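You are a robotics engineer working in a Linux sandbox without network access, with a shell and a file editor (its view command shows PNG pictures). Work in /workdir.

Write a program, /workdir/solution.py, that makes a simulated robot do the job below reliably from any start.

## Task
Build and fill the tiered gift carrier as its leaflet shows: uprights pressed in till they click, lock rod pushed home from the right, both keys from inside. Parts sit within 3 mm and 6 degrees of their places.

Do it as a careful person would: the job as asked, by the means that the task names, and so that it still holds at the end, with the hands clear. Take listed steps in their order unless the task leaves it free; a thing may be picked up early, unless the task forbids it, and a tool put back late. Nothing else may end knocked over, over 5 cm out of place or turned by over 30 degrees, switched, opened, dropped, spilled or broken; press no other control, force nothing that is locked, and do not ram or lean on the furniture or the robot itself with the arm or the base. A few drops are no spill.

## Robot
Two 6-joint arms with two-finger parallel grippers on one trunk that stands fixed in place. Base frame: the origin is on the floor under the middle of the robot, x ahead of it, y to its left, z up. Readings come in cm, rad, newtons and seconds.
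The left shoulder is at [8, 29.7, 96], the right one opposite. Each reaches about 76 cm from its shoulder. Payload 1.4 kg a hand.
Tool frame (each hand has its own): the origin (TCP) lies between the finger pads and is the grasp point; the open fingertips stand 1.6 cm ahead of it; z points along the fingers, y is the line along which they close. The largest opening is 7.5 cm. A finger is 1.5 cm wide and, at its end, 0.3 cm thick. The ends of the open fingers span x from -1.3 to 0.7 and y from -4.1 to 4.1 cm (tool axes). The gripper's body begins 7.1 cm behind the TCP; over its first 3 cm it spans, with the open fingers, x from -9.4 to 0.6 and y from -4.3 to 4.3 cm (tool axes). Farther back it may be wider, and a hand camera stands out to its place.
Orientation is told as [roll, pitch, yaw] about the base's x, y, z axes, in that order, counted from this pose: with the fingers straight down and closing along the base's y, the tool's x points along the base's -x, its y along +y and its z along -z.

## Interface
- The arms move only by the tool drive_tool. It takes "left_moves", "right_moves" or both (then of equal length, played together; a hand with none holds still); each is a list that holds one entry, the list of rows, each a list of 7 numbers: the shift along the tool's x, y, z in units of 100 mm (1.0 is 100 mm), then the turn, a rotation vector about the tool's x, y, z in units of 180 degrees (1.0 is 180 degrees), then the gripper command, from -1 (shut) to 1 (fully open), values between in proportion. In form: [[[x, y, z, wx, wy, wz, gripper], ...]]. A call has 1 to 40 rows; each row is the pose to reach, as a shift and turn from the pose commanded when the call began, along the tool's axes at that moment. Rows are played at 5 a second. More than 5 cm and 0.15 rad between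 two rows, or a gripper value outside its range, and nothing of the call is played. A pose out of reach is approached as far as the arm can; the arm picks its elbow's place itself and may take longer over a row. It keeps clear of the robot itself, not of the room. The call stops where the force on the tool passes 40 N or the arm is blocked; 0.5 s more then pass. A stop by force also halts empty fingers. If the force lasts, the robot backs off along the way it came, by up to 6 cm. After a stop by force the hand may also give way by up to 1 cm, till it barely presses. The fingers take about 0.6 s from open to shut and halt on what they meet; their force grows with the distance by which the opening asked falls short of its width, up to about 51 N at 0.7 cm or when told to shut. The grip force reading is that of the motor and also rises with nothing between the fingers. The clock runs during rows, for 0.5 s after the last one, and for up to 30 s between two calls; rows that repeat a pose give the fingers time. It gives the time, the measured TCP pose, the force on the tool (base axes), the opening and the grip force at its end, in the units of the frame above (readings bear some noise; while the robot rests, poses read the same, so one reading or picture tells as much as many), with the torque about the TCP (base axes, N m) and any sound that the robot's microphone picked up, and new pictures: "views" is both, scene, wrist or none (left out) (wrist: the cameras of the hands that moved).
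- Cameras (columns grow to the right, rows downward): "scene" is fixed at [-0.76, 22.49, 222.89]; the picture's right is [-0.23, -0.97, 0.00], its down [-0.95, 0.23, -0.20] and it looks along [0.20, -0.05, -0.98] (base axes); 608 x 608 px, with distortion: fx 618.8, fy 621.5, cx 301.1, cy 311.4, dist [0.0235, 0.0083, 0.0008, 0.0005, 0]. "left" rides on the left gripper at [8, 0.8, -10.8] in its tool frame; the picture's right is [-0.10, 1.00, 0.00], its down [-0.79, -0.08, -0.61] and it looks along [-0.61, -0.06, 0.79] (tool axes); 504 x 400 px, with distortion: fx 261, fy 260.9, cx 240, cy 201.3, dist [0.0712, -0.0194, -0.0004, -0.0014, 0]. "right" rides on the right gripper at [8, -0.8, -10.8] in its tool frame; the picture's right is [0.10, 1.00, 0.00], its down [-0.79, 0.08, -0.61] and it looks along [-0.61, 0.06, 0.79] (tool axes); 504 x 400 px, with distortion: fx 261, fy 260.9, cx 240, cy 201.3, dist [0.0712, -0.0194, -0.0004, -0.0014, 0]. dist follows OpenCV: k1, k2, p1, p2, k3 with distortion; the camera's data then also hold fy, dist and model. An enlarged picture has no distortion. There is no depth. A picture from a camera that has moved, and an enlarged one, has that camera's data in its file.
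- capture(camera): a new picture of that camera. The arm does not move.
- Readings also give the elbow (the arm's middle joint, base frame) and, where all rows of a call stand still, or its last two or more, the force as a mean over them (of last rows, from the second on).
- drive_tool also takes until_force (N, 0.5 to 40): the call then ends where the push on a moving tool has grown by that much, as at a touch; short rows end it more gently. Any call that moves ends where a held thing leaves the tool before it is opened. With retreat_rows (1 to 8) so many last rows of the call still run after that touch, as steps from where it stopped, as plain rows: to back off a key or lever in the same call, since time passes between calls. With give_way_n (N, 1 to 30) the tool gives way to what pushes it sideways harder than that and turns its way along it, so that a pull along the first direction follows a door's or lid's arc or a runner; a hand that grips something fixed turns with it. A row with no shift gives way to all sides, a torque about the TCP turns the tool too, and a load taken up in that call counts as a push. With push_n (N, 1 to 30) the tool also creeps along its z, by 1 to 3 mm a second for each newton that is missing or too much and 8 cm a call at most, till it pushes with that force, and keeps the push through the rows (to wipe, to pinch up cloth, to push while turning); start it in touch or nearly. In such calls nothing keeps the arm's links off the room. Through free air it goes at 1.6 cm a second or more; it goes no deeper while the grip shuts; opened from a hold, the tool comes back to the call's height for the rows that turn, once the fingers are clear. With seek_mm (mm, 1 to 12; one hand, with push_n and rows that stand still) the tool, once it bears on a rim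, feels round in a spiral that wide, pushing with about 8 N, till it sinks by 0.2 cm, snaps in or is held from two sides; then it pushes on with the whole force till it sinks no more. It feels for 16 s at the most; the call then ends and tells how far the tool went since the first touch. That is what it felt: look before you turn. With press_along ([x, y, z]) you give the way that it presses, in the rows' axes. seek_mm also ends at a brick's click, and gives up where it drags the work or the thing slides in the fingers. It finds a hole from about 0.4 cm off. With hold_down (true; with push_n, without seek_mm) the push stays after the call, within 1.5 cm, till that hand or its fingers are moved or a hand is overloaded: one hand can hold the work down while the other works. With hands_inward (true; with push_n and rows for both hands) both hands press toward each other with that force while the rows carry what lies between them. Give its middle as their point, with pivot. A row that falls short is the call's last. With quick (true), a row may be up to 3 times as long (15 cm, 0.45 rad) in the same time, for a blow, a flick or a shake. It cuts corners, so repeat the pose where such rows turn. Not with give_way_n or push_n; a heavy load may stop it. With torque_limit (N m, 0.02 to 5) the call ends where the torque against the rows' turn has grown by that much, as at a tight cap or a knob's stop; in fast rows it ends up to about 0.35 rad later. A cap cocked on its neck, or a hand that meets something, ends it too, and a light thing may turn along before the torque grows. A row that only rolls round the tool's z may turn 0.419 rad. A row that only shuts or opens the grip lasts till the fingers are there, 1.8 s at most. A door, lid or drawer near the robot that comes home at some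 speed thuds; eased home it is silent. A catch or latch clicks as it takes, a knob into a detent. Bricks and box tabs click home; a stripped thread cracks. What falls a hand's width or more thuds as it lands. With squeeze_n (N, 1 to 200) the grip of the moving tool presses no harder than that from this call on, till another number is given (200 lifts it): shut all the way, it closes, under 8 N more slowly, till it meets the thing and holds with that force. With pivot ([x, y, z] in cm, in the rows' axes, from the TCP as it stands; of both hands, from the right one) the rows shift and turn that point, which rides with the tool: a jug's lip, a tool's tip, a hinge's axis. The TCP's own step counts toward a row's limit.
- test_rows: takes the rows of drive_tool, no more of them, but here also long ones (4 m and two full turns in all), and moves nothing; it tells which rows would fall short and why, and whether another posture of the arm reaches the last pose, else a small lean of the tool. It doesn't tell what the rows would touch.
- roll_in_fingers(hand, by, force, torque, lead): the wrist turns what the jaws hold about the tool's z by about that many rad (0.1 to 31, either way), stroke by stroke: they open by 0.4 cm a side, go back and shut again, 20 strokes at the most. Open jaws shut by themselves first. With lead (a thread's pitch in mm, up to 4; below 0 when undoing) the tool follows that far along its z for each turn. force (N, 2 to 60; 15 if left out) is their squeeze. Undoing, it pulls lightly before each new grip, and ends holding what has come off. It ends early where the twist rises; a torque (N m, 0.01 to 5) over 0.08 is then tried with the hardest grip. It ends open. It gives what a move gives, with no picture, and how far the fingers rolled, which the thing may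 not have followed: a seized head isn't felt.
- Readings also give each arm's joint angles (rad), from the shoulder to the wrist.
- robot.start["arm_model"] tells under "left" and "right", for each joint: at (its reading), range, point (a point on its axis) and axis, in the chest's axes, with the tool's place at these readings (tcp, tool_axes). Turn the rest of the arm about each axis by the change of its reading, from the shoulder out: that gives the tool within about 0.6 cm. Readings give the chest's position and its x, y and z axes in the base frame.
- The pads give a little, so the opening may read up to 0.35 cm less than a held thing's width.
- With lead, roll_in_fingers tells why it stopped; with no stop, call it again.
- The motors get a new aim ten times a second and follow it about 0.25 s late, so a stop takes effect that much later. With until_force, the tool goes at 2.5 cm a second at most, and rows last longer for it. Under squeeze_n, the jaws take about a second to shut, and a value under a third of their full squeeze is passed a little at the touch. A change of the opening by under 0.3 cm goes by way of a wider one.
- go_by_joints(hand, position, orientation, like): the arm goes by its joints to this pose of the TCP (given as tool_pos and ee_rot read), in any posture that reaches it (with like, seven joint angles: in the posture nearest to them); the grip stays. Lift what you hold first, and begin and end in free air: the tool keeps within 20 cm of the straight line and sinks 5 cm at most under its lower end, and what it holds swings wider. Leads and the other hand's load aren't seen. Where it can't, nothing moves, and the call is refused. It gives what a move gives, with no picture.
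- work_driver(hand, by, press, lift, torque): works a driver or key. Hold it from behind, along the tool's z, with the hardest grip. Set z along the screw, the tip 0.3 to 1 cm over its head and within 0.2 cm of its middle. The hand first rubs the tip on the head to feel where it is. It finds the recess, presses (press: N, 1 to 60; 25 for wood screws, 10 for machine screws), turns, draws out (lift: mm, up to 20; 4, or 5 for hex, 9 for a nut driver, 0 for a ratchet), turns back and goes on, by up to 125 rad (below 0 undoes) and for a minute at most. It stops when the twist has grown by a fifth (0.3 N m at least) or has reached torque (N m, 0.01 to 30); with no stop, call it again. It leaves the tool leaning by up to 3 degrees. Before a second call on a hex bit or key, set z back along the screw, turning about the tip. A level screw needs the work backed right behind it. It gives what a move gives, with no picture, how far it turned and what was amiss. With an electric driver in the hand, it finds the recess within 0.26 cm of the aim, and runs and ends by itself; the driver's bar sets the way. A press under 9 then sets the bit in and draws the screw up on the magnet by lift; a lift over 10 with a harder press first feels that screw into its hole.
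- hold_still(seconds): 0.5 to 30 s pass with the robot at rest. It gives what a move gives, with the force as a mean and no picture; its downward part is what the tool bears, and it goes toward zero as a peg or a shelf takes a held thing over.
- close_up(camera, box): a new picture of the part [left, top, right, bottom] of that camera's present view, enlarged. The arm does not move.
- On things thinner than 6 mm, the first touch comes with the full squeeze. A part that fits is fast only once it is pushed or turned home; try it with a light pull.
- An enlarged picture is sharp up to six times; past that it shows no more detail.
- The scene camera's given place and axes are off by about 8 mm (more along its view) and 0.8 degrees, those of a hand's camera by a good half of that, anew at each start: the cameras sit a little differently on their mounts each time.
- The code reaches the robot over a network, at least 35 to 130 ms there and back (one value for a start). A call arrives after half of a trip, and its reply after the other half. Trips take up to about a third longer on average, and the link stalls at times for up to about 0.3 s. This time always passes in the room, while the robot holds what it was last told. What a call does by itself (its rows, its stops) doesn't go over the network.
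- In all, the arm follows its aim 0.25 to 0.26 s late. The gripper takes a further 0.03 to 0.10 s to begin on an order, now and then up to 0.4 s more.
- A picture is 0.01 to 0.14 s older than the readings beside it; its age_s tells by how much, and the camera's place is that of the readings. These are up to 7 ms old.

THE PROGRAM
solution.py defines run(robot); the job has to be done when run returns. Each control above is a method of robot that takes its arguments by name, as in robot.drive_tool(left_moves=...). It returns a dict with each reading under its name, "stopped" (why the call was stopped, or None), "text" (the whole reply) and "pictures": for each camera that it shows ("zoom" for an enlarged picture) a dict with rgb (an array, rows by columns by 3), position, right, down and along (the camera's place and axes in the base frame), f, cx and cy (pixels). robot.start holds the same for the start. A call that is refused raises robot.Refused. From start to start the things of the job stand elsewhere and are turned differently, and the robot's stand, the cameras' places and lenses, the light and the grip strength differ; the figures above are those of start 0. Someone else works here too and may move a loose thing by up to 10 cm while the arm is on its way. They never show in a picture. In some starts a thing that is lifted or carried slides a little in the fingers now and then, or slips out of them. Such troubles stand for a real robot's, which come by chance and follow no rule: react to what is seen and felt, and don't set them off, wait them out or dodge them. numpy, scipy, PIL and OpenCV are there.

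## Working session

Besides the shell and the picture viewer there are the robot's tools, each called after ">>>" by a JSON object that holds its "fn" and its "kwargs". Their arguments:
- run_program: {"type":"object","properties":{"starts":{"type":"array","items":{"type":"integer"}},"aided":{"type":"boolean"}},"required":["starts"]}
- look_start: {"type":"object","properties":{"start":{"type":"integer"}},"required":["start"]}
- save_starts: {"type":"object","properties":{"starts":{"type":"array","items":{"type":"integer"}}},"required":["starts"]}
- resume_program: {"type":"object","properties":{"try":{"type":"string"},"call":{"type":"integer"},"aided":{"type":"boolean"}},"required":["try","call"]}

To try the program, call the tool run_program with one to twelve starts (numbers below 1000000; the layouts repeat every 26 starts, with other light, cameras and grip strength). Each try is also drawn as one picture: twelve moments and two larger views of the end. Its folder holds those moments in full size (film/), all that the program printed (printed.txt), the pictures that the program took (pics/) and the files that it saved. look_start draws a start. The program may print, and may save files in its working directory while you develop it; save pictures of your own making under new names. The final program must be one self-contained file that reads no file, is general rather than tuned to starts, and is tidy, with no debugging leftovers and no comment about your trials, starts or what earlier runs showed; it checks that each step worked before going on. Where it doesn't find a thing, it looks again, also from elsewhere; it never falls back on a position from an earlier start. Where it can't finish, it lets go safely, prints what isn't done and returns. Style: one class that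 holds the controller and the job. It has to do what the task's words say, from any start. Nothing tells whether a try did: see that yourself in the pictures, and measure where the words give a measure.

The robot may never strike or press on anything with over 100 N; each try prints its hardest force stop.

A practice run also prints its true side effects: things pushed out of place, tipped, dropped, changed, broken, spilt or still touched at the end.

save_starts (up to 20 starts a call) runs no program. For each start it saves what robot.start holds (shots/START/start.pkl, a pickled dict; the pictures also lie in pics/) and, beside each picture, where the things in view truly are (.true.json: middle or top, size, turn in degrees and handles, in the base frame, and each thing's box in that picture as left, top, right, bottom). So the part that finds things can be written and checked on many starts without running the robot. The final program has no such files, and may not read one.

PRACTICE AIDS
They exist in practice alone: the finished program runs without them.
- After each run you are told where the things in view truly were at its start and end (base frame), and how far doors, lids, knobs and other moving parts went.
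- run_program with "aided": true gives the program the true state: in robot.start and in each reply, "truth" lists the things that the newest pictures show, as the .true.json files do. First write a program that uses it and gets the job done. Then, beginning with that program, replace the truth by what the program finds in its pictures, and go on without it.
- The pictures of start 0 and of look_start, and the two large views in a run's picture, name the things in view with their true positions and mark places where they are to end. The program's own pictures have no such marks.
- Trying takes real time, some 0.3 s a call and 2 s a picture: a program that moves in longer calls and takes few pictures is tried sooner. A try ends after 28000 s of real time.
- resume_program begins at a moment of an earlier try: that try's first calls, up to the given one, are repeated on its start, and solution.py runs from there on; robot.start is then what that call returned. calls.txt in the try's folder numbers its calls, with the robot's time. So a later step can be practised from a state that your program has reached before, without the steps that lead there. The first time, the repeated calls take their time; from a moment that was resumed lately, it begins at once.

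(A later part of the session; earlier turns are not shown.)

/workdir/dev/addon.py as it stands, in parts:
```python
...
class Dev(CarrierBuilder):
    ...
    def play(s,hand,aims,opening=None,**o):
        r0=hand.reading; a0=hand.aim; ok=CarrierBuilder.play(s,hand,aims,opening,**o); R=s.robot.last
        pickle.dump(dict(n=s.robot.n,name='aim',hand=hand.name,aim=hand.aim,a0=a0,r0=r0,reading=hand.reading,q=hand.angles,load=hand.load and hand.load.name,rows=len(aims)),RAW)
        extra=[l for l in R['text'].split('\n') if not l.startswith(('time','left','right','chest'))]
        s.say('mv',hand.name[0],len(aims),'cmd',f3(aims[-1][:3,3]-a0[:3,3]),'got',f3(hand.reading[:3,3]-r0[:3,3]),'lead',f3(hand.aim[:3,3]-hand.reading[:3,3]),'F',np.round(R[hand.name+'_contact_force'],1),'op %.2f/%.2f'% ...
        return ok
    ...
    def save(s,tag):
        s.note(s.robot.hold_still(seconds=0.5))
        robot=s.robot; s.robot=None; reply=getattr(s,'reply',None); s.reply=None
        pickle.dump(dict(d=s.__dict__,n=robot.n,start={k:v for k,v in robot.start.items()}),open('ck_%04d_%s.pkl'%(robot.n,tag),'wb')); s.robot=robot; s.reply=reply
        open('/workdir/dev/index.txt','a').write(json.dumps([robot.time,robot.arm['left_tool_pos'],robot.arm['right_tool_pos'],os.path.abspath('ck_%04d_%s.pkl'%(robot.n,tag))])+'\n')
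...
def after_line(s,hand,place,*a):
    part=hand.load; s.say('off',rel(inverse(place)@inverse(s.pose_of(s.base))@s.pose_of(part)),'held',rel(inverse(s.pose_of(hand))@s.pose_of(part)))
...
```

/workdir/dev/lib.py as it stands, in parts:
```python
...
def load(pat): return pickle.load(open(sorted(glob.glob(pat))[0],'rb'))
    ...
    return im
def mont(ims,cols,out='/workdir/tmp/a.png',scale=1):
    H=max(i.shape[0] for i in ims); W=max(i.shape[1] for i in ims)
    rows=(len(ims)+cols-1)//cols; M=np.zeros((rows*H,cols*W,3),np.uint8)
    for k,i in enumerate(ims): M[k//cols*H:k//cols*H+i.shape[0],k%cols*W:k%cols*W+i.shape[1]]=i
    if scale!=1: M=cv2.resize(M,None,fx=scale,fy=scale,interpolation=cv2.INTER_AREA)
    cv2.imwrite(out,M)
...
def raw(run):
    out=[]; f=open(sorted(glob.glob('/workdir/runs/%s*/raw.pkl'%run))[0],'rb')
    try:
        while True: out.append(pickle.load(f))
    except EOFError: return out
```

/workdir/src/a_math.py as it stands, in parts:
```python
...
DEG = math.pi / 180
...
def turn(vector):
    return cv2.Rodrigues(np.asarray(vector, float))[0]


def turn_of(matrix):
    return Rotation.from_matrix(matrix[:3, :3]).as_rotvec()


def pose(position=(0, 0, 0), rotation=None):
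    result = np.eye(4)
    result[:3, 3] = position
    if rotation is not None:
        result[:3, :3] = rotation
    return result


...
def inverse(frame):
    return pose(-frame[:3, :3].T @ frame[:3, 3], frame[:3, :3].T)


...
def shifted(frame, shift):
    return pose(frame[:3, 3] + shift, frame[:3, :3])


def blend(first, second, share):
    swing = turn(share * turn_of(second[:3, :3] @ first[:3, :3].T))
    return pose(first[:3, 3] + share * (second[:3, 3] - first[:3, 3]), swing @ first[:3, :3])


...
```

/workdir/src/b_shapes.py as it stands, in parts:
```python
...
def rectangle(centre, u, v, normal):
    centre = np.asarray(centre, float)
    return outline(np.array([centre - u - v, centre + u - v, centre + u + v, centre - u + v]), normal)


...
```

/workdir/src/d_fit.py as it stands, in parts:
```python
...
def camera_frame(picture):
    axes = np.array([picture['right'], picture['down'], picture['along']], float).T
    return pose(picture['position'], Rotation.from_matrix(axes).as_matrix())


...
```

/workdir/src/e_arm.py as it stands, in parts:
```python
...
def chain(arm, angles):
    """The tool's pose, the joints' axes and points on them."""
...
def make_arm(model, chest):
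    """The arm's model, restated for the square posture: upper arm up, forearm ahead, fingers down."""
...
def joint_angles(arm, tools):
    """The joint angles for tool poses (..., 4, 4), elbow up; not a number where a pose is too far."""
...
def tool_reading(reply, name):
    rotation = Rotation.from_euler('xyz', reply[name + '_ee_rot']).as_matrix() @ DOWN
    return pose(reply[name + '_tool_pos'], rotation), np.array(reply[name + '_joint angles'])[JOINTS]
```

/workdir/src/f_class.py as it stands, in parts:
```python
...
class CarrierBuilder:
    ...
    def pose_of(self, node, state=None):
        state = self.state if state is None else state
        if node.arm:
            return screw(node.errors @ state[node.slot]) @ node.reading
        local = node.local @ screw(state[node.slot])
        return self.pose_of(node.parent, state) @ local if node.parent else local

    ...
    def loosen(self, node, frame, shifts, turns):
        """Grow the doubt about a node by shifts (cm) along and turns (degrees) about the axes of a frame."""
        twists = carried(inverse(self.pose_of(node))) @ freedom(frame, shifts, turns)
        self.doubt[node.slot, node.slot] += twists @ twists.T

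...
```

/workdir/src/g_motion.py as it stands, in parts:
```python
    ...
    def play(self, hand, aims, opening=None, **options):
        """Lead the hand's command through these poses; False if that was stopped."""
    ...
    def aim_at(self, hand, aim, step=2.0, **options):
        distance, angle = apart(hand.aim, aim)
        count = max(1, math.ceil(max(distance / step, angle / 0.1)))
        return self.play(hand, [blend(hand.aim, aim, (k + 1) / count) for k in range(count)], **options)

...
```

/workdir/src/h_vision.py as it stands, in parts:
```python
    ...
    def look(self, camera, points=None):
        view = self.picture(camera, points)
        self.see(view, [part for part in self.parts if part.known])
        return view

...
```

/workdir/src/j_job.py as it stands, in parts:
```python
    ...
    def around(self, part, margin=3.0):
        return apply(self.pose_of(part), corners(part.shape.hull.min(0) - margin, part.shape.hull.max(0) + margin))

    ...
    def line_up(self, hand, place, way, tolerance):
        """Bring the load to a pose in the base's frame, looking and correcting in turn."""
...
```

```bash
cd /workdir; cat > tmp/t17.py <<'EOF'
exec(open('dev/lib.py').read())
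st=pickle.load(open('shots/1/start.pkl','rb')); R=raw('012'); h='right'
arm=make_arm(st['arm_model'][h],pose(st['chest position']))
T0,q0=tool_reading(st,h); L0=inverse(T0)@camera_frame(st['pictures'][h]); last=None
for e in R:
    if e['name']=='drive_tool': last=e['r']
    if e['name']=='close_up' and e['kw']['camera']==h:
        T,q=tool_reading(last,h); D=inverse(T)@e['cams']['zoom']@inverse(L0); K=inverse(chain(arm,q)[0])@T
        print(e['n'],D[:3,3],turn_of(D)/DEG,'fk',K[:3,3],turn_of(K)/DEG)
prev=None
for e in R:
    if e['name']=='aim' and e['hand']==h and e['n']>30 and e['n']<80:
        qa=joint_angles(arm,e['aim']); q=joint_angles(arm,e['reading']); qa0=joint_angles(arm,e['a0']); q0=joint_angles(arm,e['r0'])
        I=lambda v:' '.join('%4d'%round(x*1e3) for x in v)
        print(e['n'],e['rows'],'cmd',I(qa-qa0),'| got',I(q-q0),'| lead',I(qa-q))
EOF
python3 tmp/t17.py
```

```text
26 [ 0.189 -0.035  0.011] [-0.086  0.242 -0.112] fk [-0.04   0.017  0.01 ] [ 0.082 -0.054 -0.008]
28 [ 0.181 -0.047 -0.023] [ 0.024  0.314 -0.074] fk [ 0.    -0.054 -0.04 ] [ 0.104 -0.076 -0.062]
35 [ 0.189 -0.04  -0.008] [-0.04   0.16  -0.143] fk [0.024 0.044 0.02 ] [-0.03   0.079  0.1  ]
40 [-0.02   0.164 -0.046] [-0.258 -0.006 -0.156] fk [-0.08  -0.035  0.014] [ 0.023 -0.055  0.067]
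46 [-0.009  0.152 -0.032] [-0.297  0.075 -0.131] fk [ 0.013  0.046 -0.009] [-0.019 -0.032 -0.035]
52 [ 0.026  0.134 -0.005] [-0.23   0.004 -0.184] fk [-0.001  0.001 -0.002] [-0.01  -0.014 -0.067]
57 [-0.016  0.177 -0.053] [-0.313  0.066 -0.095] fk [-0.025 -0.004 -0.012] [ 0.    -0.019 -0.115]
63 [ 0.018  0.146 -0.043] [-0.329 -0.007 -0.132] fk [ 0.012 -0.001 -0.006] [ 0.06   0.091 -0.021]
68 [-0.046  0.172 -0.03 ] [-0.295  0.064 -0.158] fk [ 0.021 -0.001 -0.013] [0.051 0.015 0.009]
74 [ 0.017  0.165 -0.04 ] [-0.235 -0.06  -0.172] fk [-0.029  0.017 -0.008] [-0.041  0.065  0.033]
79 [ 0.033  0.133 -0.026] [-0.216  0.068 -0.157] fk [-0.044  0.022  0.006] [-0.078 -0.074 -0.047]
85 [-0.018  0.178 -0.072] [-0.235 -0.029 -0.14 ] fk [-0.056 -0.007 -0.005] [-0.052  0.05   0.062]
91 [-0.013  0.157 -0.044] [-0.177  0.011 -0.177] fk [-0.035  0.001 -0.01 ] [-0.132 -0.034  0.09 ]
96 [-0.017  0.201 -0.089] [-0.374  0.051 -0.104] fk [-0.02   0.057 -0.041] [-0.085 -0.06  -0.061]
102 [ 0.005  0.161 -0.073] [-0.278  0.021 -0.147] fk [-0.065 -0.056  0.059] [ 0.108 -0.011  0.079]
107 [-0.042  0.174 -0.06 ] [-0.28   0.022 -0.166] fk [ 0.007 -0.02  -0.032] [ 0.007 -0.011  0.081]
113 [-0.003  0.199 -0.079] [-0.31   0.068 -0.173] fk [-0.018 -0.032  0.007] [ 0.009 -0.092 -0.018]
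118 [ 0.021  0.179 -0.09 ] [-0.333  0.084 -0.189] fk [ 0.038 -0.005  0.002] [ 0.052  0.044 -0.016]
124 [-0.007  0.142 -0.026] [-0.284  0.016 -0.147] fk [-0.032 -0.02   0.015] [ 0.053 -0.041  0.013]
130 [-0.003  0.16  -0.03 ] [-0.298 -0.006 -0.122] fk [-0.023  0.007 -0.032] [0.002 0.067 0.018]
135 [-0.009  0.177 -0.044] [-0.334 -0.022 -0.128] fk [-0.043 -0.001  0.022] [ 0.06   0.029 -0.006]
31 1 cmd   -1   -4   12   -8   -2   -4 | got   -1    0    8  -10   -1    0 | lead    2   -4    9   -6    0    0
32 1 cmd    1   -3    4    2   -2   -5 | got    0   -2    3    1    0   -7 | lead    3   -6   10   -5   -1    2
33 1 cmd    0    0    0    0    0    0 | got    1   -1    4   -5   -1    2 | lead    2   -4    5    0    0    0
34 3 cmd    0  -92  -16  108    0    0 | got    0  -87   -2  103    2    1 | lead    1  -10   -9    5   -3   -1
37 32 cmd -442  199 -415  381 -305 2779 | got -438  185 -413  381 -292 2773 | lead   -2    4  -10    5  -16    5
39 1 cmd    0   -1   -2    4    1    0 | got   -1    0   -1    2    0    0 | lead   -2    3  -10    5  -15    6
41 1 cmd    0    0    0    0    0    0 | got    0    0    0    0    0    0 | lead   -2    3  -10    5  -15    6
42 2 cmd    7    7   -1  -30   12   23 | got    4   10   -7  -18    4   23 | lead    0    0   -5   -8   -6    6
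43 5 cmd    7  -61  133  -92   19    7 | got    2  -46  125  -94   14   11 | lead    5  -14    4   -7   -1    2
44 4 cmd  -11   59 -138  126  -31  -30 | got   -4   43 -126  114  -15  -24 | lead   -2    2   -8    5  -17   -4
45 1 cmd   -2    3    4  -18    4    8 | got   -2   10  -11   -7    1    0 | lead   -2   -5    7   -6  -14    4
47 2 cmd    0  -21   36    4  -11  -10 | got    2  -14   42    2   -8   -2 | lead   -4  -12    1   -4  -16   -4
48 2 cmd    0   12  -34   17    7    2 | got   -2   -1  -22    9    4    2 | lead   -2    1  -11    5  -13   -4
49 2 cmd    1   13   -8  -23  -13   31 | got    0   11  -10  -11  -14   19 | lead   -1    2   -9   -7  -13    7
50 1 cmd    0    0    0    0    0    0 | got    0    0   -1    1    0   -1 | lead   -1    2   -8   -9  -13    9
51 3 cmd   16   -4   -3  -54   31   59 | got   11    3   -5  -56   20   64 | lead    4   -5   -6   -6   -3    4
53 4 cmd  -15  -10   16   71  -16  -91 | got   -6   -7   13   61   -5  -78 | lead   -6   -7   -4    3  -14   -9
54 2 cmd  -10  -16   12   -1   -7   -4 | got  -11  -11    2   10   -6   -9 | lead   -4  -12    6   -8  -16   -4
55 4 cmd   29   -3   23 -136   34  131 | got   20   -5   28 -133   19  113 | lead    5  -10    0  -11    0   13
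56 3 cmd  -22   16  -35  132  -26 -117 | got  -16    1  -31  127  -12 -100 | lead   -2    5   -4   -6  -14   -4
58 2 cmd   16    3    2  -25    7    8 | got    9    5    3  -23    1    4 | lead    5    3   -6   -8   -9    0
59 2 cmd    2  -18    1   73    0    8 | got    5   -8    4   53    1    9 | lead    3   -7   -9   11  -10   -1
60 1 cmd    0    0    0    0    0    0 | got    0    0    0    0    0    0 | lead    3   -7   -9   12  -10   -1
61 3 cmd  -13   20    2  -60  -10  -12 | got   -8    7    1  -49   -5   -7 | lead   -2    6   -8    0  -15   -6
62 1 cmd   -8    2   18  -27   -2    6 | got   -9    5   14  -25   -4    2 | lead   -1    2   -4   -3  -13   -2
64 3 cmd   -8  -44   15   30   19   -2 | got   -6  -31   18   13   11    3 | lead   -4  -10   -7   14   -5   -8
65 3 cmd   15   38  -27    2  -17  -13 | got   11   27  -31   22   -5  -17 | lead    0    1   -3   -6  -16   -3
66 2 cmd  -11    9  -34   44  -14  -10 | got   -3    6  -26   26  -13   -5 | lead   -7    4  -11   12  -17   -8
67 2 cmd   21   -2   20  -82   26   37 | got   14    2    6  -60   19   29 | lead   -1    0    3   -9  -10    0
69 2 cmd  -10   -8   15   35   -9  -24 | got   -6   -2   15   27   -1  -19 | lead   -5   -7    3   -2  -17   -5
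70 1 cmd    0    0    0    0    0    0 | got    0    1    0    1    0   -1 | lead   -5   -8    3   -3  -16   -5
71 1 cmd    4   20  -27   13  -17    7 | got    1    5  -14    7  -14    4 | lead   -2    7  -10    3  -19   -2
72 4 cmd   22  -53   86  -50    1   31 | got   19  -42   84  -51   -1   33 | lead    1   -4   -9    4  -16   -3
73 4 cmd  -29   43  -70   46   14  -42 | got  -27   35  -73   53    3  -46 | lead   -1    4   -6   -3   -5    0
75 1 cmd    2   -2    9  -14   -2   -6 | got    1    0    6  -14    0   -3 | lead    0    3   -3   -3   -8   -3
76 2 cmd   -2   -5   52 -106    4   47 | got   -2   -1   50 -104    1   42 | lead   -1   -1   -1   -5   -4    2
77 3 cmd    1   -2  -61  127   -6  -50 | got    0   -1  -49  111    3  -43 | lead   -1   -2  -13   11  -13   -5
78 2 cmd    2   18  -28    4  -11   17 | got    1   10  -35   18   -9    8 | lead    0    5   -7   -3  -15    3
```

```bash
cd /workdir; for f in runs/011_start1/pics/*.json; do python3 -c "
import json,sys
d=json.load(open('$f'))
if d['position'][2]>150: print('$f'[-14:],d['position'],d['along'])"; done; cat > tmp/t17.py <<'EOF'
exec(open('dev/lib.py').read())
st=pickle.load(open('shots/1/start.pkl','rb')); R=raw('012'); h='right'
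arm=make_arm(st['arm_model'][h],pose(st['chest position']))
T0,q0=tool_reading(st,h); L0=inverse(T0)@camera_frame(st['pictures'][h]); last=None; print(st['chest position'],st['chest axes'],st[h+'_ee_rot'])
for e in R:
    if e['name']=='drive_tool': last=e['r']
    if e['name']=='close_up' and e['kw']['camera']==h and e['n']<60:
        T,q=tool_reading(last,h); D=e['cams']['zoom']@inverse(L0)@inverse(T)
        print(e['n'],D[:3,3],turn_of(D)/DEG,(e['cams']['zoom']-T@L0)[:3,3],last['chest position'],last['chest axes'],last[h+'_ee_rot'],q)
EOF
python3 tmp/t17.py
```

```text
000_scene.json [24.23, 7.81, 188.15] [0.1945, -0.1492, -0.9695]
/011_zoom.json [24.23, 7.81, 188.15] [0.1945, -0.1492, -0.9695]
/012_zoom.json [24.23, 7.81, 188.15] [0.1945, -0.1492, -0.9695]
/013_zoom.json [24.23, 7.81, 188.15] [0.1945, -0.1492, -0.9695]
/048_zoom.json [24.23, 7.81, 188.15] [0.1945, -0.1492, -0.9695]
/057_zoom.json [24.23, 7.81, 188.15] [0.1945, -0.1492, -0.9695]
/067_zoom.json [24.23, 7.81, 188.15] [0.1945, -0.1492, -0.9695]
/076_zoom.json [24.23, 7.81, 188.15] [0.1945, -0.1492, -0.9695]
/081_zoom.json [24.23, 7.81, 188.15] [0.1945, -0.1492, -0.9695]
/083_zoom.json [24.23, 7.81, 188.15] [0.1945, -0.1492, -0.9695]
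/085_zoom.json [24.23, 7.81, 188.15] [0.1945, -0.1492, -0.9695]
/088_zoom.json [24.23, 7.81, 188.15] [0.1945, -0.1492, -0.9695]
[0.01, 0.01, 96.01] [[1.0, -0.0002, 0.0], [0.0002, 1.0, 0.0], [0.0, 0.0, 1.0]] [-0.019, 0.01, -0.002]
26 [ 0.098 -0.546 -0.163] [-0.241 -0.037  0.139] [ 0.084 -0.113 -0.072] [0.01, 0.01, 96.01] [[1.0, 0.0, 0.0], [0.0, 1.0, 0.0], [0.0, 0.0, 1.0]] [-0.016, -0.684, 1.717] [ 0.616  0.419  2.18   0.175  0.981 -0.983]
28 [ 0.226 -0.569 -0.168] [-0.3   -0.114  0.034] [ 0.074 -0.125 -0.027] [0.01, 0.01, 96.01] [[1.0, 0.0, 0.0], [0.0, 1.0, 0.0], [0.0, 0.0, 1.0]] [-0.028, -0.711, 1.744] [ 0.677  0.501  2.178  0.044  0.979 -0.927]
35 [ 0.178 -0.42  -0.162] [-0.15  -0.084  0.134] [ 0.088 -0.127 -0.079] [0.01, 0.01, 96.01] [[1.0, 0.0, 0.0], [0.0, 1.0, 0.0], [0.0, 0.0, 1.0]] [-0.009, -0.701, 1.726] [ 0.709  0.478  2.161  0.075  0.995 -0.887]
40 [ 0.611  0.068 -0.201] [ 0.016 -0.283 -0.104] [ 0.097 -0.039  0.012] [0.01, 0.01, 96.01] [[1.0, 0.0, 0.0], [0.0, 1.0, 0.0], [0.0, 0.0, 1.0]] [0.042, 0.897, -1.469] [0.272 0.663 1.745 0.461 0.703 1.887]
46 [ 0.597  0.245 -0.199] [ 0.097 -0.282 -0.148] [ 0.081 -0.04   0.006] [0.01, 0.01, 96.01] [[1.0, 0.0, 0.0], [0.0, 1.0, 0.0], [0.0, 0.0, 1.0]] [0.043, 0.895, -1.475] [0.272 0.679 1.73  0.454 0.707 1.897]
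52 [ 0.578  0.086 -0.202] [ 0.011 -0.286 -0.067] [0.065 0.013 0.02 ] [0.01, 0.01, 96.01] [[1.0, 0.0, 0.0], [0.0, 1.0, 0.0], [0.0, 0.0, 1.0]] [0.023, 0.906, -1.531] [0.283 0.679 1.731 0.401 0.71  1.979]
57 [ 0.602  0.231 -0.179] [ 0.083 -0.265 -0.184] [ 0.108 -0.058  0.014] [0.01, 0.01, 96.01] [[1.0, 0.0, 0.0], [0.0, 1.0, 0.0], [0.0, 0.0, 1.0]] [0.026, 0.895, -1.495] [0.271 0.656 1.744 0.466 0.707 1.908]
```

```bash
cd /workdir; cat > tmp/t17.py <<'EOF'
exec(open('dev/lib.py').read())
st=pickle.load(open('shots/1/start.pkl','rb')); R=raw('012'); h='right'
arm=make_arm(st['arm_model'][h],pose(st['chest position']))
t0=0; rows=[]
for e in R:
    if e['name']=='drive_tool': last=e['r']; dt=last['time']-t0; t0=last['time']
    if e['name']=='aim' and e['hand']==h and e['n']>38:
        qa=joint_angles(arm,e['aim']); q=joint_angles(arm,e['reading']); qa0=joint_angles(arm,e['a0']); q0=joint_angles(arm,e['r0'])
        T,ax,pts=chain(arm,q); J=np.c_[np.cross(ax,(T[:3,3]-pts)/100),ax]
        tau=J@np.r_[last[h+'_contact_force'],last[h+'_ft_torque']]
        rows.append(np.r_[qa-qa0,q-q0,qa-q,qa0-q0,tau,dt-0.2*e['rows'],e['rows']])
rows=np.array(rows)
import matplotlib; matplotlib.use('Agg'); import matplotlib.pyplot as plt
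f,a=plt.subplots(2,6,figsize=(18,6))
for j in range(6):
    want=(rows[:,j]+rows[:,18+j])*1e3
    a[0,j].scatter(np.clip(want,-60,60),rows[:,12+j]*1e3,c=rows[:,31],s=14); a[0,j].grid()
    a[1,j].scatter(rows[:,12+j]*1e3,rows[:,24+j],s=14); a[1,j].grid()
plt.tight_layout(); plt.savefig('tmp/a.png',dpi=70); print(np.round(rows[:,30],1))
EOF
python3 tmp/t17.py
```

```text
Traceback (most recent call last):
  File "/workdir/tmp/t17.py", line 13, in <module>
    import matplotlib; matplotlib.use('Agg'); import matplotlib.pyplot as plt
    ^^^^^^^^^^^^^^^^^
ModuleNotFoundError: No module named 'matplotlib'
```

View /workdir/tmp/a.png

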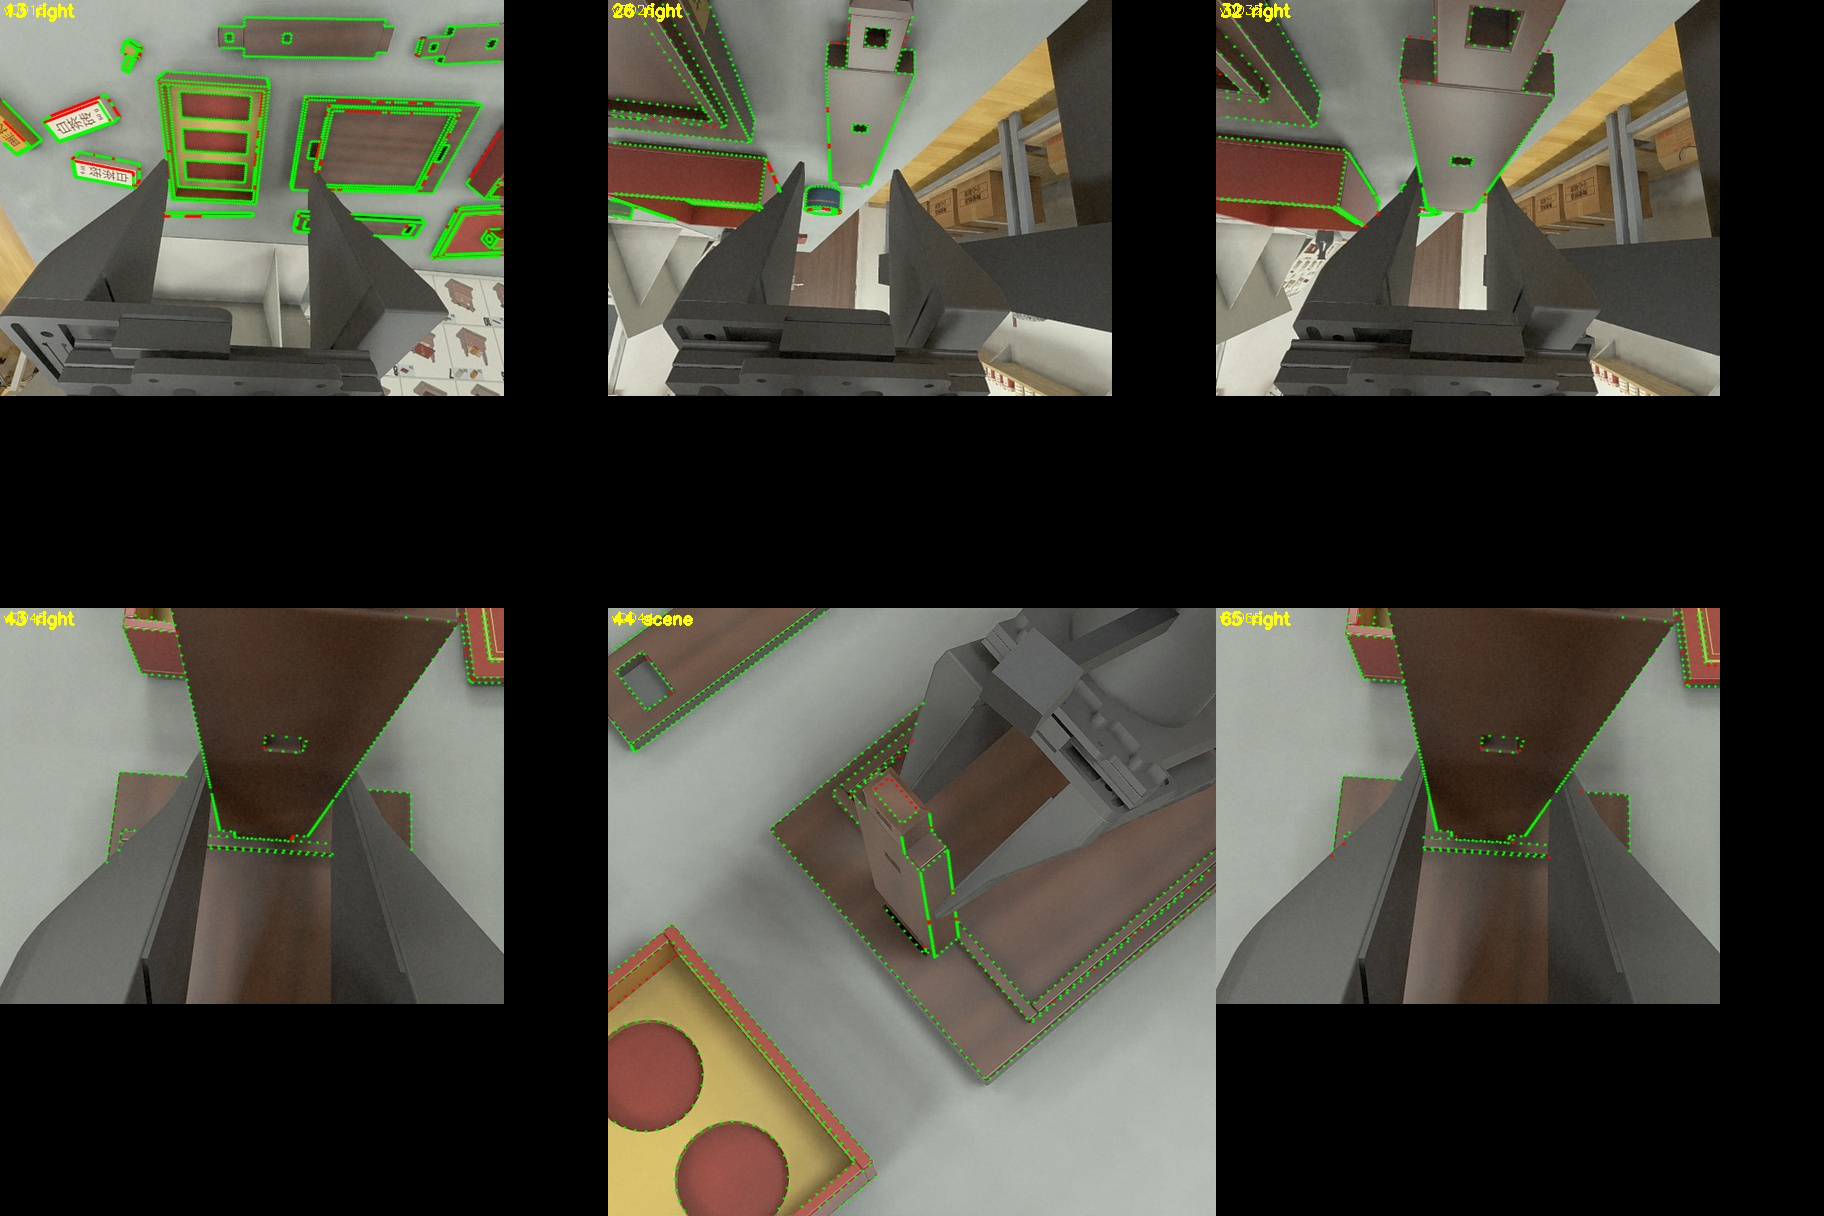

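```bash
cd /workdir; cat >> dev/lib.py <<'EOF'
def scatter(x,y,c=None,size=230,title=''):
    im=np.full((size,size,3),255,np.uint8); mx,my=np.abs(x).max()*1.05+1e-9,np.abs(y).max()*1.05+1e-9
    cv2.line(im,(size//2,0),(size//2,size),(200,200,200)); cv2.line(im,(0,size//2),(size,size//2),(200,200,200)); cv2.rectangle(im,(0,0),(size-1,size-1),(0,0,0))
    for k,(a,b) in enumerate(zip(x,y)): cv2.circle(im,(int(size/2*(1+a/mx)),int(size/2*(1-b/my))),2,(0,0,255) if c is not None and c[k] else (160,0,0),-1)
    cv2.putText(im,'%s x%.3g y%.3g'%(title,mx,my),(3,12),0,0.4,(0,0,0)); return im
EOF
python3 - <<'EOF'
s=open('/workdir/tmp/t17.py').read().split('import matplotlib')[0]
s+='''
slow=rows[:,30]>0.68
mont([scatter(np.clip((rows[:,j]+rows[:,18+j])*1e3,-60,60),rows[:,12+j]*1e3,slow,title='want/lead') for j in range(6)]+[scatter(rows[:,12+j]*1e3,rows[:,24+j],slow,title='lead/tau') for j in range(6)],6)
print(np.round(rows[:,30],1))
'''
open('/workdir/tmp/t17.py','w').write(s)
EOF
python3 tmp/t17.py
```

```text
[1.6 0.6 0.6 0.6 0.5 0.6 0.6 0.5 0.6 0.5 0.6 0.6 0.5 0.6 0.6 0.6 0.5 0.6 0.5 0.6 0.6 0.6 0.6 0.5 0.7 0.7 0.6 0.5 0.6 0.6 0.6 0.5 0.6 0.6 0.5 0.6 0.5 0.6 0.6 0.6 0.5 0.6
 0.5 0.7 0.5 0.5 0.6 0.8 0.6 0.5 0.6 0.5 0.6 0.6 0.6 0.5 0.6 0.6 0.7 0.5 0.6 0.6 0.6 0.5 0.6 0.6 0.6 0.5 0.7 0.6 0.6 0.6 0.5 0.6 0.5 0.6 0.6 0.6 0.5 0.6]
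```

View /workdir/tmp/a.png

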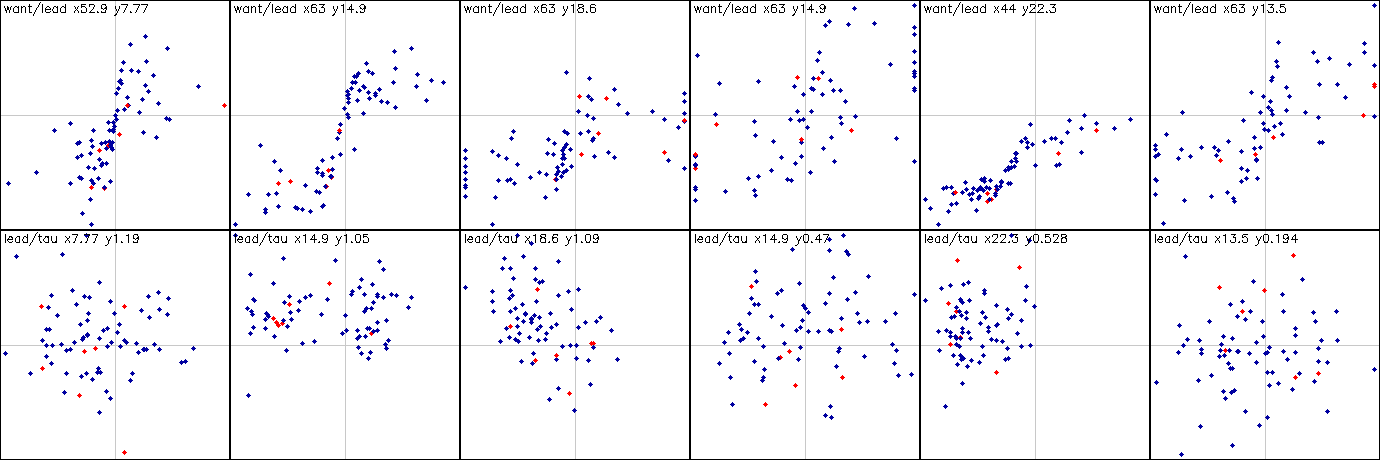

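```bash
cd /workdir; cat > dev/conf.py <<'EOF'
WRAP='survey overview scan take plan withdraw let_go set_down advance line_up insert do park travel close_in find'.split()
STOP=1
def main(c):
    plan=c.plan_; hand=plan.hand; rng=np.random.default_rng(0); home=hand.aim; part=hand.load
    for k in range(40):
        d=rng.normal(size=3)*[0.15,0.3,0.6][k%3]
        tgt=shifted(home,d)@pose(rotation=turn(rng.normal(size=3)*np.linalg.norm(d)*0.02))
        c.play(hand,[blend(hand.aim,tgt,s) for s in (0.35,0.65,0.85,0.96,1)])
    c.say('PRESS')
    place=shifted(plan.path[1],-4*Y-0.3*X); c.line_up(hand,shifted(place,Z),-Z,0.3); c.line_up(hand,place,-Z,0.15)
    a0=hand.aim; r0=hand.reading
    for k in range(9):
        keep=shifted(r0,-0.3*Z); err=keep@inverse(hand.reading)
        c.play(hand,[shifted(blend(hand.aim,err@hand.aim,s*0.7),-0.5*Z*s) for s in (0.5,0.9,1,1,1)])
    c.aim_at(hand,shifted(a0,0.5*Z),1.0)
    c.say('SEEK'); c.loosen(c.base,c.pose_of(c.base),(0.2,0.2,0),(0,0,1)); c.loosen(part,c.pose_of(hand),(0.15,0.02,0.15),(0.3,2,0.3))
    c.line_up(hand,plan.path[0],-Z,0.3); c.line_up(hand,shifted(plan.path[1],0.25*Y+0.1*X),-Z,0.1); c.save('gate')
    c.play(hand,[hand.aim]*3,push_n=20,seek_mm=4,press_along=(hand.aim[:3,:3].T@-Z).tolist())
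    c.loosen(c.base,c.pose_of(c.base),(0.2,0.2,0),(0,0,1)); c.loosen(part,c.pose_of(hand),(0.15,0.02,0.15),(0.3,2,0.3))
    c.look(hand.camera); c.look(c.scene,c.around(part)); after_line(c,hand,plan.path[-1])
    c.play(hand,[hand.aim]*2); c.play(hand,[hand.aim]*2)
EOF
ls runs/012_start1/ck*
```

```text
runs/012_start1/ck_0038_hover.pkl
```

>>> {"fn": "resume_program", "kwargs": {"try": "012_start1", "call": 38, "aided": true}}

```text
start 1: the program ran to its end; ended at 206 s after 74 calls; force stops 0; side effects: wk side0 is still touched; picture: runs/013_start1/film.png
truly, at the start (base frame, cm): carrier base middle [45.4, -11.0, 75.2], turned -87.0 degrees; round-welled tray middle [43.4, 13.0, 76.2], turned -87.0 degrees; slotted tray middle [45.7, -32.9, 76.2], turned 1.0 degrees; little tea tin middle [44.9, 29.5, 75.3], turned -175.0 degrees; little tea tin middle [39.8, 39.4, 75.3], turned -145.0 degrees; little tea tin middle [32.3, 14.2, 75.3], turned -136.0 degrees; little tea tin middle [65.3, 34.8, 75.3], turned -110.0 degrees; wrapped tea finger middle [44.3, -49.9, 75.1], turned -156.0 degrees; wrapped tea finger middle [45.4, -60.3, 75.1], turned -60.0 degrees; wrapped tea finger middle [51.8, -48.3, 75.1], turned -8.0 degrees; carrier lid middle [59.1, 15.5, 75.7], turned -82.0 degrees; lock rod middle [59.7, -37.0, 74.5], turned -86.0 degrees; carrier handle bar middle [59.5, -8.3, 74.6], turned -89.0 degrees; brass handle key middle [36.8, -43.0, 74.8], turned -28.0 degrees; brass handle key middle [29.1, -47.7, 74.8], turned -33.0 degrees; carrier upright middle [31.6, -1.3, 74.6], turned -83.0 degrees
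truly, at the end (base frame, cm): carrier base middle [45.5, -10.9, 75.2], turned -86.0 degrees; round-welled tray middle [43.4, 13.0, 76.2], turned -87.0 degrees; slotted tray middle [45.7, -32.9, 76.2], turned 1.0 degrees; little tea tin middle [44.9, 29.5, 75.3], turned -175.0 degrees; little tea tin middle [39.8, 39.4, 75.3], turned -145.0 degrees; little tea tin middle [32.3, 14.2, 75.3], turned -136.0 degrees; little tea tin middle [65.3, 34.8, 75.3], turned -110.0 degrees; wrapped tea finger middle [44.3, -49.9, 75.1], turned -156.0 degrees; wrapped tea finger middle [45.4, -60.3, 75.1], turned -60.0 degrees; wrapped tea finger middle [51.8, -48.3, 75.1], turned -8.0 degrees; carrier lid middle [59.1, 15.5, 75.7], turned -82.0 degrees; lock rod middle [59.7, -37.0, 74.5], turned -86.0 degrees; carrier handle bar middle [59.5, -8.3, 74.6], turned -89.0 degrees; carrier upright middle [45.0, -2.3, 84.0], turned 93.0 degrees; carrier upright middle [33.2, -23.6, 74.6], turned -87.0 degrees; leaflet middle [80.0, 10.3, 87.3], turned -92.0 degrees
```

```bash
cd /workdir; sed -n '/PRESS/,$p' runs/$(ls runs | tail -1)/log.txt | grep -v -e DRIFT -e close_in | cut -c1-330; tail -3 runs/012_start1/calls.txt
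```

```text
  78  171.1   92 PRESS
  78  171.1   92 >line_up right [-9.00 -4.00 4.35]  
  79  172.2   93     mv r 3 cmd [-3.88 0.52 -1.63] got [-3.75 0.59 -1.75] lead [-0.10 0.21 0.62] F [ 0.8  0.1 -0.1] op 3.49/0.00  
  80  172.2   94   see right f494 0.3s base:0.93/167(1.1) upright:0.87/106(0.1) round:0.99/57(0.3)
  81  172.2   96   see scene f2914 0.3s base:0.95/242(0.2) upright:0.75/72(1.2) round:0.98/208(0.5) bar:0.95/26(0.3)
  81  172.2   96 off [0.00 -0.21 -0.14][-0.30 0.08 1.13] held [-5.04 -0.01 5.58][-162.12 1.29 -77.13]
  81  172.2   96 >line_up right [-9.00 -4.00 3.35]  
  82  173.8   97     mv r 1 cmd [-0.17 -0.02 -0.85] got [-0.14 0.03 -0.41] lead [-0.13 0.16 0.17] F [ 1.2 -0.1 -0.3] op 3.49/0.00  
  83  174.5   98     mv r 1 cmd [-0.04 -0.05 -0.45] got [-0.03 -0.03 -0.32] lead [-0.14 0.14 0.05] F [-1.   0.1 -0.5] op 3.49/0.00  
  84  174.5   99   see right f501 0.2s base:0.90/182(0.6) upright:0.88/106(0.0) round:0.99/53(0.4)
  85  174.5  100   see scene f2941 0.1s base:0.92/220(0.1) upright:0.78/90(0.2) round:0.97/205(0.2) bar:0.99/14(0.1)
  85  174.5  100 off [0.08 -0.05 0.17][-0.20 -0.32 0.31] held [-5.03 -0.01 5.58][-162.11 1.48 -77.12]
  86  176.5  101 mv r 5 cmd [0.00 -0.00 -0.71] got [0.04 0.06 -0.54] lead [-0.18 0.08 -0.12] F [-0.7 -0.3  2.2] op 3.49/0.00  
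  87  178.1  103 mv r 5 cmd [-0.03 -0.04 -0.33] got [0.01 0.00 -0.02] lead [-0.22 0.04 -0.44] F [ 0.7 -0.1  1.9] op 3.49/0.00  
  88  179.7  105 mv r 5 cmd [-0.04 -0.04 -0.32] got [0.00 0.04 -0.02] lead [-0.25 -0.04 -0.73] F [0.3 0.2 1.2] op 3.49/0.00  
  89  181.2  107 mv r 5 cmd [-0.04 -0.08 -0.30] got [0.00 0.02 0.00] lead [-0.29 -0.14 -1.04] F [-0.9 -0.5  2.5] op 3.49/0.00  
  90  182.8  108 mv r 5 cmd [-0.04 -0.09 -0.30] got [-0.03 0.01 -0.02] lead [-0.30 -0.25 -1.32] F [-0.5  0.4  4.4] op 3.49/0.00  
  91  184.3  110 mv r 5 cmd [-0.02 -0.11 -0.29] got [0.03 0.02 -0.02] lead [-0.35 -0.37 -1.58] F [-0.8  0.   4.8] op 3.49/0.00  
  92  185.9  112 mv r 5 cmd [-0.04 -0.12 -0.27] got [-0.01 -0.01 -0.04] lead [-0.38 -0.48 -1.81] F [-0.6 -0.6  3.8] op 3.49/0.00  
  93  187.4  114 mv r 5 cmd [-0.04 -0.12 -0.24] got [0.05 -0.04 -0.02] lead [-0.47 -0.56 -2.04] F [-0.6 -1.6  3.9] op 3.49/0.00  
  94  189.0  116 mv r 5 cmd [-0.07 -0.09 -0.23] got [0.07 -0.04 -0.03] lead [-0.61 -0.61 -2.23] F [-0.4 -0.4  4.4] op 3.49/0.00  
  95  190.8  117 mv r 4 cmd [0.31 0.69 3.49] got [-0.48 -0.15 0.92] lead [0.18 0.23 0.34] F [-2.   0.1 -0.8] op 3.49/0.00  
  95  190.8  117 SEEK
  95  190.8  117 >line_up right [-8.70 0.00 4.80]  
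  96  191.9  119     mv r 3 cmd [4.32 0.00 1.11] got [4.24 0.13 1.28] lead [0.26 0.10 0.17] F [-2.1  0.6  0.5] op 3.49/0.00  
  97  191.9  120   see right f499 0.3s base:0.89/86(2.7) upright:0.97/105(0.8) round:0.99/47(3.3) lid:0.97/71(3.5)
  98  191.9  121   see scene f2901 0.1s base:0.91/226(0.2) upright:0.77/91(0.8) round:0.93/195(0.0) bar:0.98/132(0.0)
  98  191.9  121 off [0.33 0.16 0.22][-0.08 0.45 0.15] held [-5.06 0.02 5.65][-162.42 1.13 -77.20]
  98  191.9  121 >line_up right [-8.60 0.25 3.35]  
  99  193.2  122     mv r 1 cmd [0.46 -0.46 -1.67] got [0.55 -0.53 -1.36] lead [0.18 0.17 -0.14] F [ 1.3  0.  -0.1] op 3.49/0.00  
 100  194.0  123     mv r 1 cmd [-0.09 0.08 -0.30] got [-0.04 0.23 -0.19] lead [0.13 0.02 -0.26] F [-1.7  1.1  0.4] op 3.49/0.00  
 101  194.7  124     mv r 1 cmd [-0.06 -0.15 -0.11] got [0.12 -0.09 -0.02] lead [-0.05 -0.03 -0.35] F [ 0.5  0.4 -0.1] op 3.49/0.00  
 102  195.6  125     mv r 1 cmd [-0.18 -0.06 -0.09] got [0.03 -0.02 -0.04] lead [-0.26 -0.07 -0.40] F [-0.4  1.6  0.9] op 3.49/0.00  
 103  196.3  127     mv r 1 cmd [-0.21 -0.04 -0.05] got [-0.20 0.06 -0.03] lead [-0.27 -0.17 -0.41] F [ 0.5  0.5 -0.6] op 3.49/0.00  
 104  197.1  128     mv r 1 cmd [-0.01 -0.09 -0.02] got [-0.12 0.05 -0.05] lead [-0.15 -0.31 -0.38] F [ 0.   0.5 -1.7] op 3.49/0.00  
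 105  197.1  129   see right f501 0.2s base:0.91/95(1.3) upright:0.97/106(0.0) round:0.99/35(1.3) lid:0.94/56(1.3)
 106  197.1  131   see scene f2944 0.1s base:0.94/231(0.1) upright:0.75/108(0.2) round:0.93/195(0.1) bar:0.98/122(0.0)
 106  197.1  131 off [0.08 0.02 -0.04][0.09 -0.20 0.16] held [-5.07 0.02 5.64][-162.42 1.10 -77.25]
 108  203.5  139 mv r 3 cmd [0.00 0.00 0.00] got [-0.19 0.36 -1.53] lead [0.00 0.00 0.00] F [ 0.7  0.4 -1.1] op 3.49/0.00 {'push_n': 20, 'seek_mm': 4, 'press_along': [-0.7788114898615685, -0.004378111338031133, 0.6272427722985229]} the right tool went since the first touch: [0.04, 0.17, -0.11] | heard: snap | stopped in row 3 (r
 109  203.5  141 see right f266 0.4s base:0.93/92(2.2) upright:0.94/121(0.5) upright:0.89/24(1.5) round:0.88/114(1.6) tin:0.93/75(1.5) lid:0.97/384(1.8) bar:0.99/154(1.8)
 110  203.5  142 see scene f2970 0.2s base:0.92/252(0.2) upright:0.73/89(0.3) round:0.91/170(0.1) lid:0.09/0(0.1) bar:0.98/178(0.0)
 110  203.5  142 off [0.02 -0.03 0.08][-0.20 0.24 0.15] held [-5.24 0.03 5.47][-161.16 1.10 -80.06]
 111  205.3  143 mv r 2 cmd [0.00 0.00 0.00] got [0.05 -0.11 -0.05] lead [-0.05 0.11 0.05] F [ 0.1 -0.5  0.3] op 3.49/0.00  
 112  206.2  144 mv r 2 cmd [0.00 0.00 0.00] got [0.00 0.00 0.00] lead [-0.05 0.11 0.05] F [-0.5 -1.1  0.8] op 3.49/0.00  
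134 189.7 s drive_tool
135 189.8 s close_up
136 190.5 s drive_tool
```

```bash
cd /workdir; cat > tmp/t17.py <<'EOF'
exec(open('dev/lib.py').read())
st=pickle.load(open('shots/1/start.pkl','rb')); R=raw('013'); h='right'
arm=make_arm(st['arm_model'][h],pose(st['chest position']))
t0=0; rows=[]; I=lambda v:' '.join('%4d'%round(x*1e3) for x in v)
for e in R:
    if e['name']=='drive_tool':
        last=e['r']; dt=last['time']-t0; t0=last['time']
        if e['n']in(108,): print(last['text']); print({k:v for k,v in last.items() if not k.startswith(('left','right_','chest','text','truth'))})
        if e['n']==94: print({k:v for k,v in last.items() if k.startswith('right')})
    if e['name']=='aim' and e['hand']==h and e['n']>38:
        qa=joint_angles(arm,e['aim']); q=joint_angles(arm,e['reading']); qa0=joint_angles(arm,e['a0']); q0=joint_angles(arm,e['r0'])
        T,ax,pts=chain(arm,q); J=np.c_[np.cross(ax,(T[:3,3]-pts)/100),ax]
        tau=J@np.r_[last[h+'_contact_force'],last[h+'_ft_torque']]
        if e['n']<79: rows.append(np.r_[qa-qa0,q-q0,qa-q,qa0-q0,tau,dt-0.2*e['rows'],e['rows']])
        elif 82<e['n']<96: print(e['n'],I(qa-q),'|',I(tau),last[h+'_contact_force'],last[h+'_ft_torque'])
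rows=np.array(rows); print(J[:,2])
mont([scatter(np.clip((rows[:,j]+rows[:,18+j])*1e3,-60,60),rows[:,12+j]*1e3,title='want/lead') for j in range(6)],6)
EOF
python3 tmp/t17.py; sed -n '36,40p' runs/012_start1/calls.txt;  sed -n '36,41p' runs/013_start1/calls.txt; head -3 runs/013_start1/log.txt | cut -c1-150
```

```text
83    4   -2    9  -16   -5    9 |  284  287  409  153  -15  -33 [-1.0, 0.1, -0.5] [0.02, 0.0, -0.02]
86    3    1   10  -16   -4    7 |   85 -729 -223   10 -356   11 [-0.7, -0.3, 2.2] [-0.01, 0.05, 0.0]
87    2   10    8  -17   -3    2 | -224 -816 -654 -212 -219   33 [0.7, -0.1, 1.9] [0.0, 0.0, 0.0]
88    2   14    4   -2    9   -4 |  -12 -474 -358  -92 -154   40 [0.3, 0.2, 1.2] [-0.02, 0.03, 0.0]
89    2   18    3    5   18   -7 |   60 -835 -226    4 -417    0 [-0.9, -0.5, 2.5] [0.01, 0.04, -0.01]
90    2   20    2   11   29   -4 |  284 -1595 -823 -151 -678   45 [-0.5, 0.4, 4.4] [-0.05, 0.08, 0.01]
91    1   22    5   13   37   -6 |  237 -1730 -809 -144 -772   15 [-0.8, 0.0, 4.8] [-0.01, 0.07, 0.02]
92    0   25    3   22   45   -9 |  -66 -1332 -571  -75 -577   53 [-0.6, -0.6, 3.8] [0.0, 0.08, -0.02]
93    1   25    6   23   54   -9 | -404 -1342 -501  -43 -489   30 [-0.6, -1.6, 3.9] [-0.05, 0.06, -0.01]
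{'right_tool_pos': [40.86, -2.99, 84.83], 'right_ee_rot': [0.042, 0.923, -1.478], 'right_contact_force': [-0.4, -0.4, 4.4], 'right_mean force': [-0.87, -0.24, 5.38], 'right_ft_torque': [-0.03, 0.05, -0.02], 'right_opening': 3.49, 'right_grasp_force': 50.2, 'right_joint angles': [0.302, 0.649, 0.0, 1.997, 0.164, 0.691, 1.958], 'right_elbow': [23.09, -24.7, 116.99], "right joints allow a turn about the tool's z of": [0.0, -4.189]}
94    2   22   19    8   62    1 |  -51 -1617 -808 -156 -628   39 [-0.4, -0.4, 4.4] [-0.03, 0.05, -0.02]
95    5   -7   -7    1    7    3 |  531  494  780  296  -13  -72 [-2.0, 0.1, -0.8] [0.0, -0.01, -0.04]
time: 203.5
left_tool_pos: [4.1, 54.57, 100.0]
left_ee_rot: [-0.028, -0.007, 1.567]
left_contact_force: [-0.2, 1.0, -0.5]
left_mean force: [-0.01, 0.22, 0.08]
left_ft_torque: [-0.02, 0.02, -0.02]
left_opening: 7.49
left_grasp_force: 0.0
left_joint angles: [-1.651, 0.068, 0.0, 1.676, 1.395, 1.543, -0.084]
left_elbow: [5.71, 33.8, 122.3]
right_tool_pos: [44.81, -3.05, 83.8]
right_ee_rot: [0.035, 0.937, -1.484]
right_contact_force: [0.7, 0.4, -1.1]
right_mean force: [-2.02, -1.47, 5.52]
right_ft_torque: [0.11, 0.02, 0.08]
right_opening: 3.49
right_grasp_force: 49.6
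right_joint angles: [0.269, 0.789, 0.0, 1.785, 0.272, 0.667, 1.915]
right_elbow: [25.99, -24.48, 114.59]
right joints allow a turn about the tool's z of: [0.0, -4.014]
the right tool went since the first touch: [0.04, 0.17, -0.11]
chest position: [0.01, 0.01, 96.01]
chest axes: [[1.0, 0.0, 0.0], [0.0, 1.0, 0.0], [0.0, 0.0, 1.0]]
heard: snap
stopped in row 3 (right hand): it sank and bears again, or is held from two sides; the commanded pose is now the measured one
{'stopped': 'stopped in row 3 (right hand): it sank and bears again, or is held from two sides; the commanded pose is now the measured one', 'time': 203.5, "right joints allow a turn about the tool's z of": [0.0, -4.014], 'the right tool went since the first touch': [0.04, 0.17, -0.11], 'heard': 'snap', 'stopped in row 3 (right hand)': 'it sank and bears again, or is held from two sides; the commanded pose is now the measured one'}
[ 0.    -0.425 -0.238 -0.056 -0.15   0.001]
36 104.2 s drive_tool
37 107.2 s drive_tool
38 108.3 s hold_still
39 109.0 s drive_tool
40 109.1 s close_up
36 104.2 s drive_tool
37 107.2 s drive_tool
38 108.3 s hold_still
39 110.2 s drive_tool
40 111.8 s drive_tool
41 113.3 s drive_tool
resumed /workdir/runs/012_start1/ck_0038_hover.pkl
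  39  110.2   34 mv r 5 cmd [0.02 -0.02 0.10] got [0.07 0.01 0.00] lead [0.12 0.01 0.35] F [-0.2  0.7 -0.9] op 3.49/0.00  
  40  111.8   36 mv r 5 cmd [0.37 0.30 -0.31] got [0.31 0.17 -0.15] lead [0.19 0.14 0.19] F [-1.4  0.5 -0.6] op 3.49/0.00  
```

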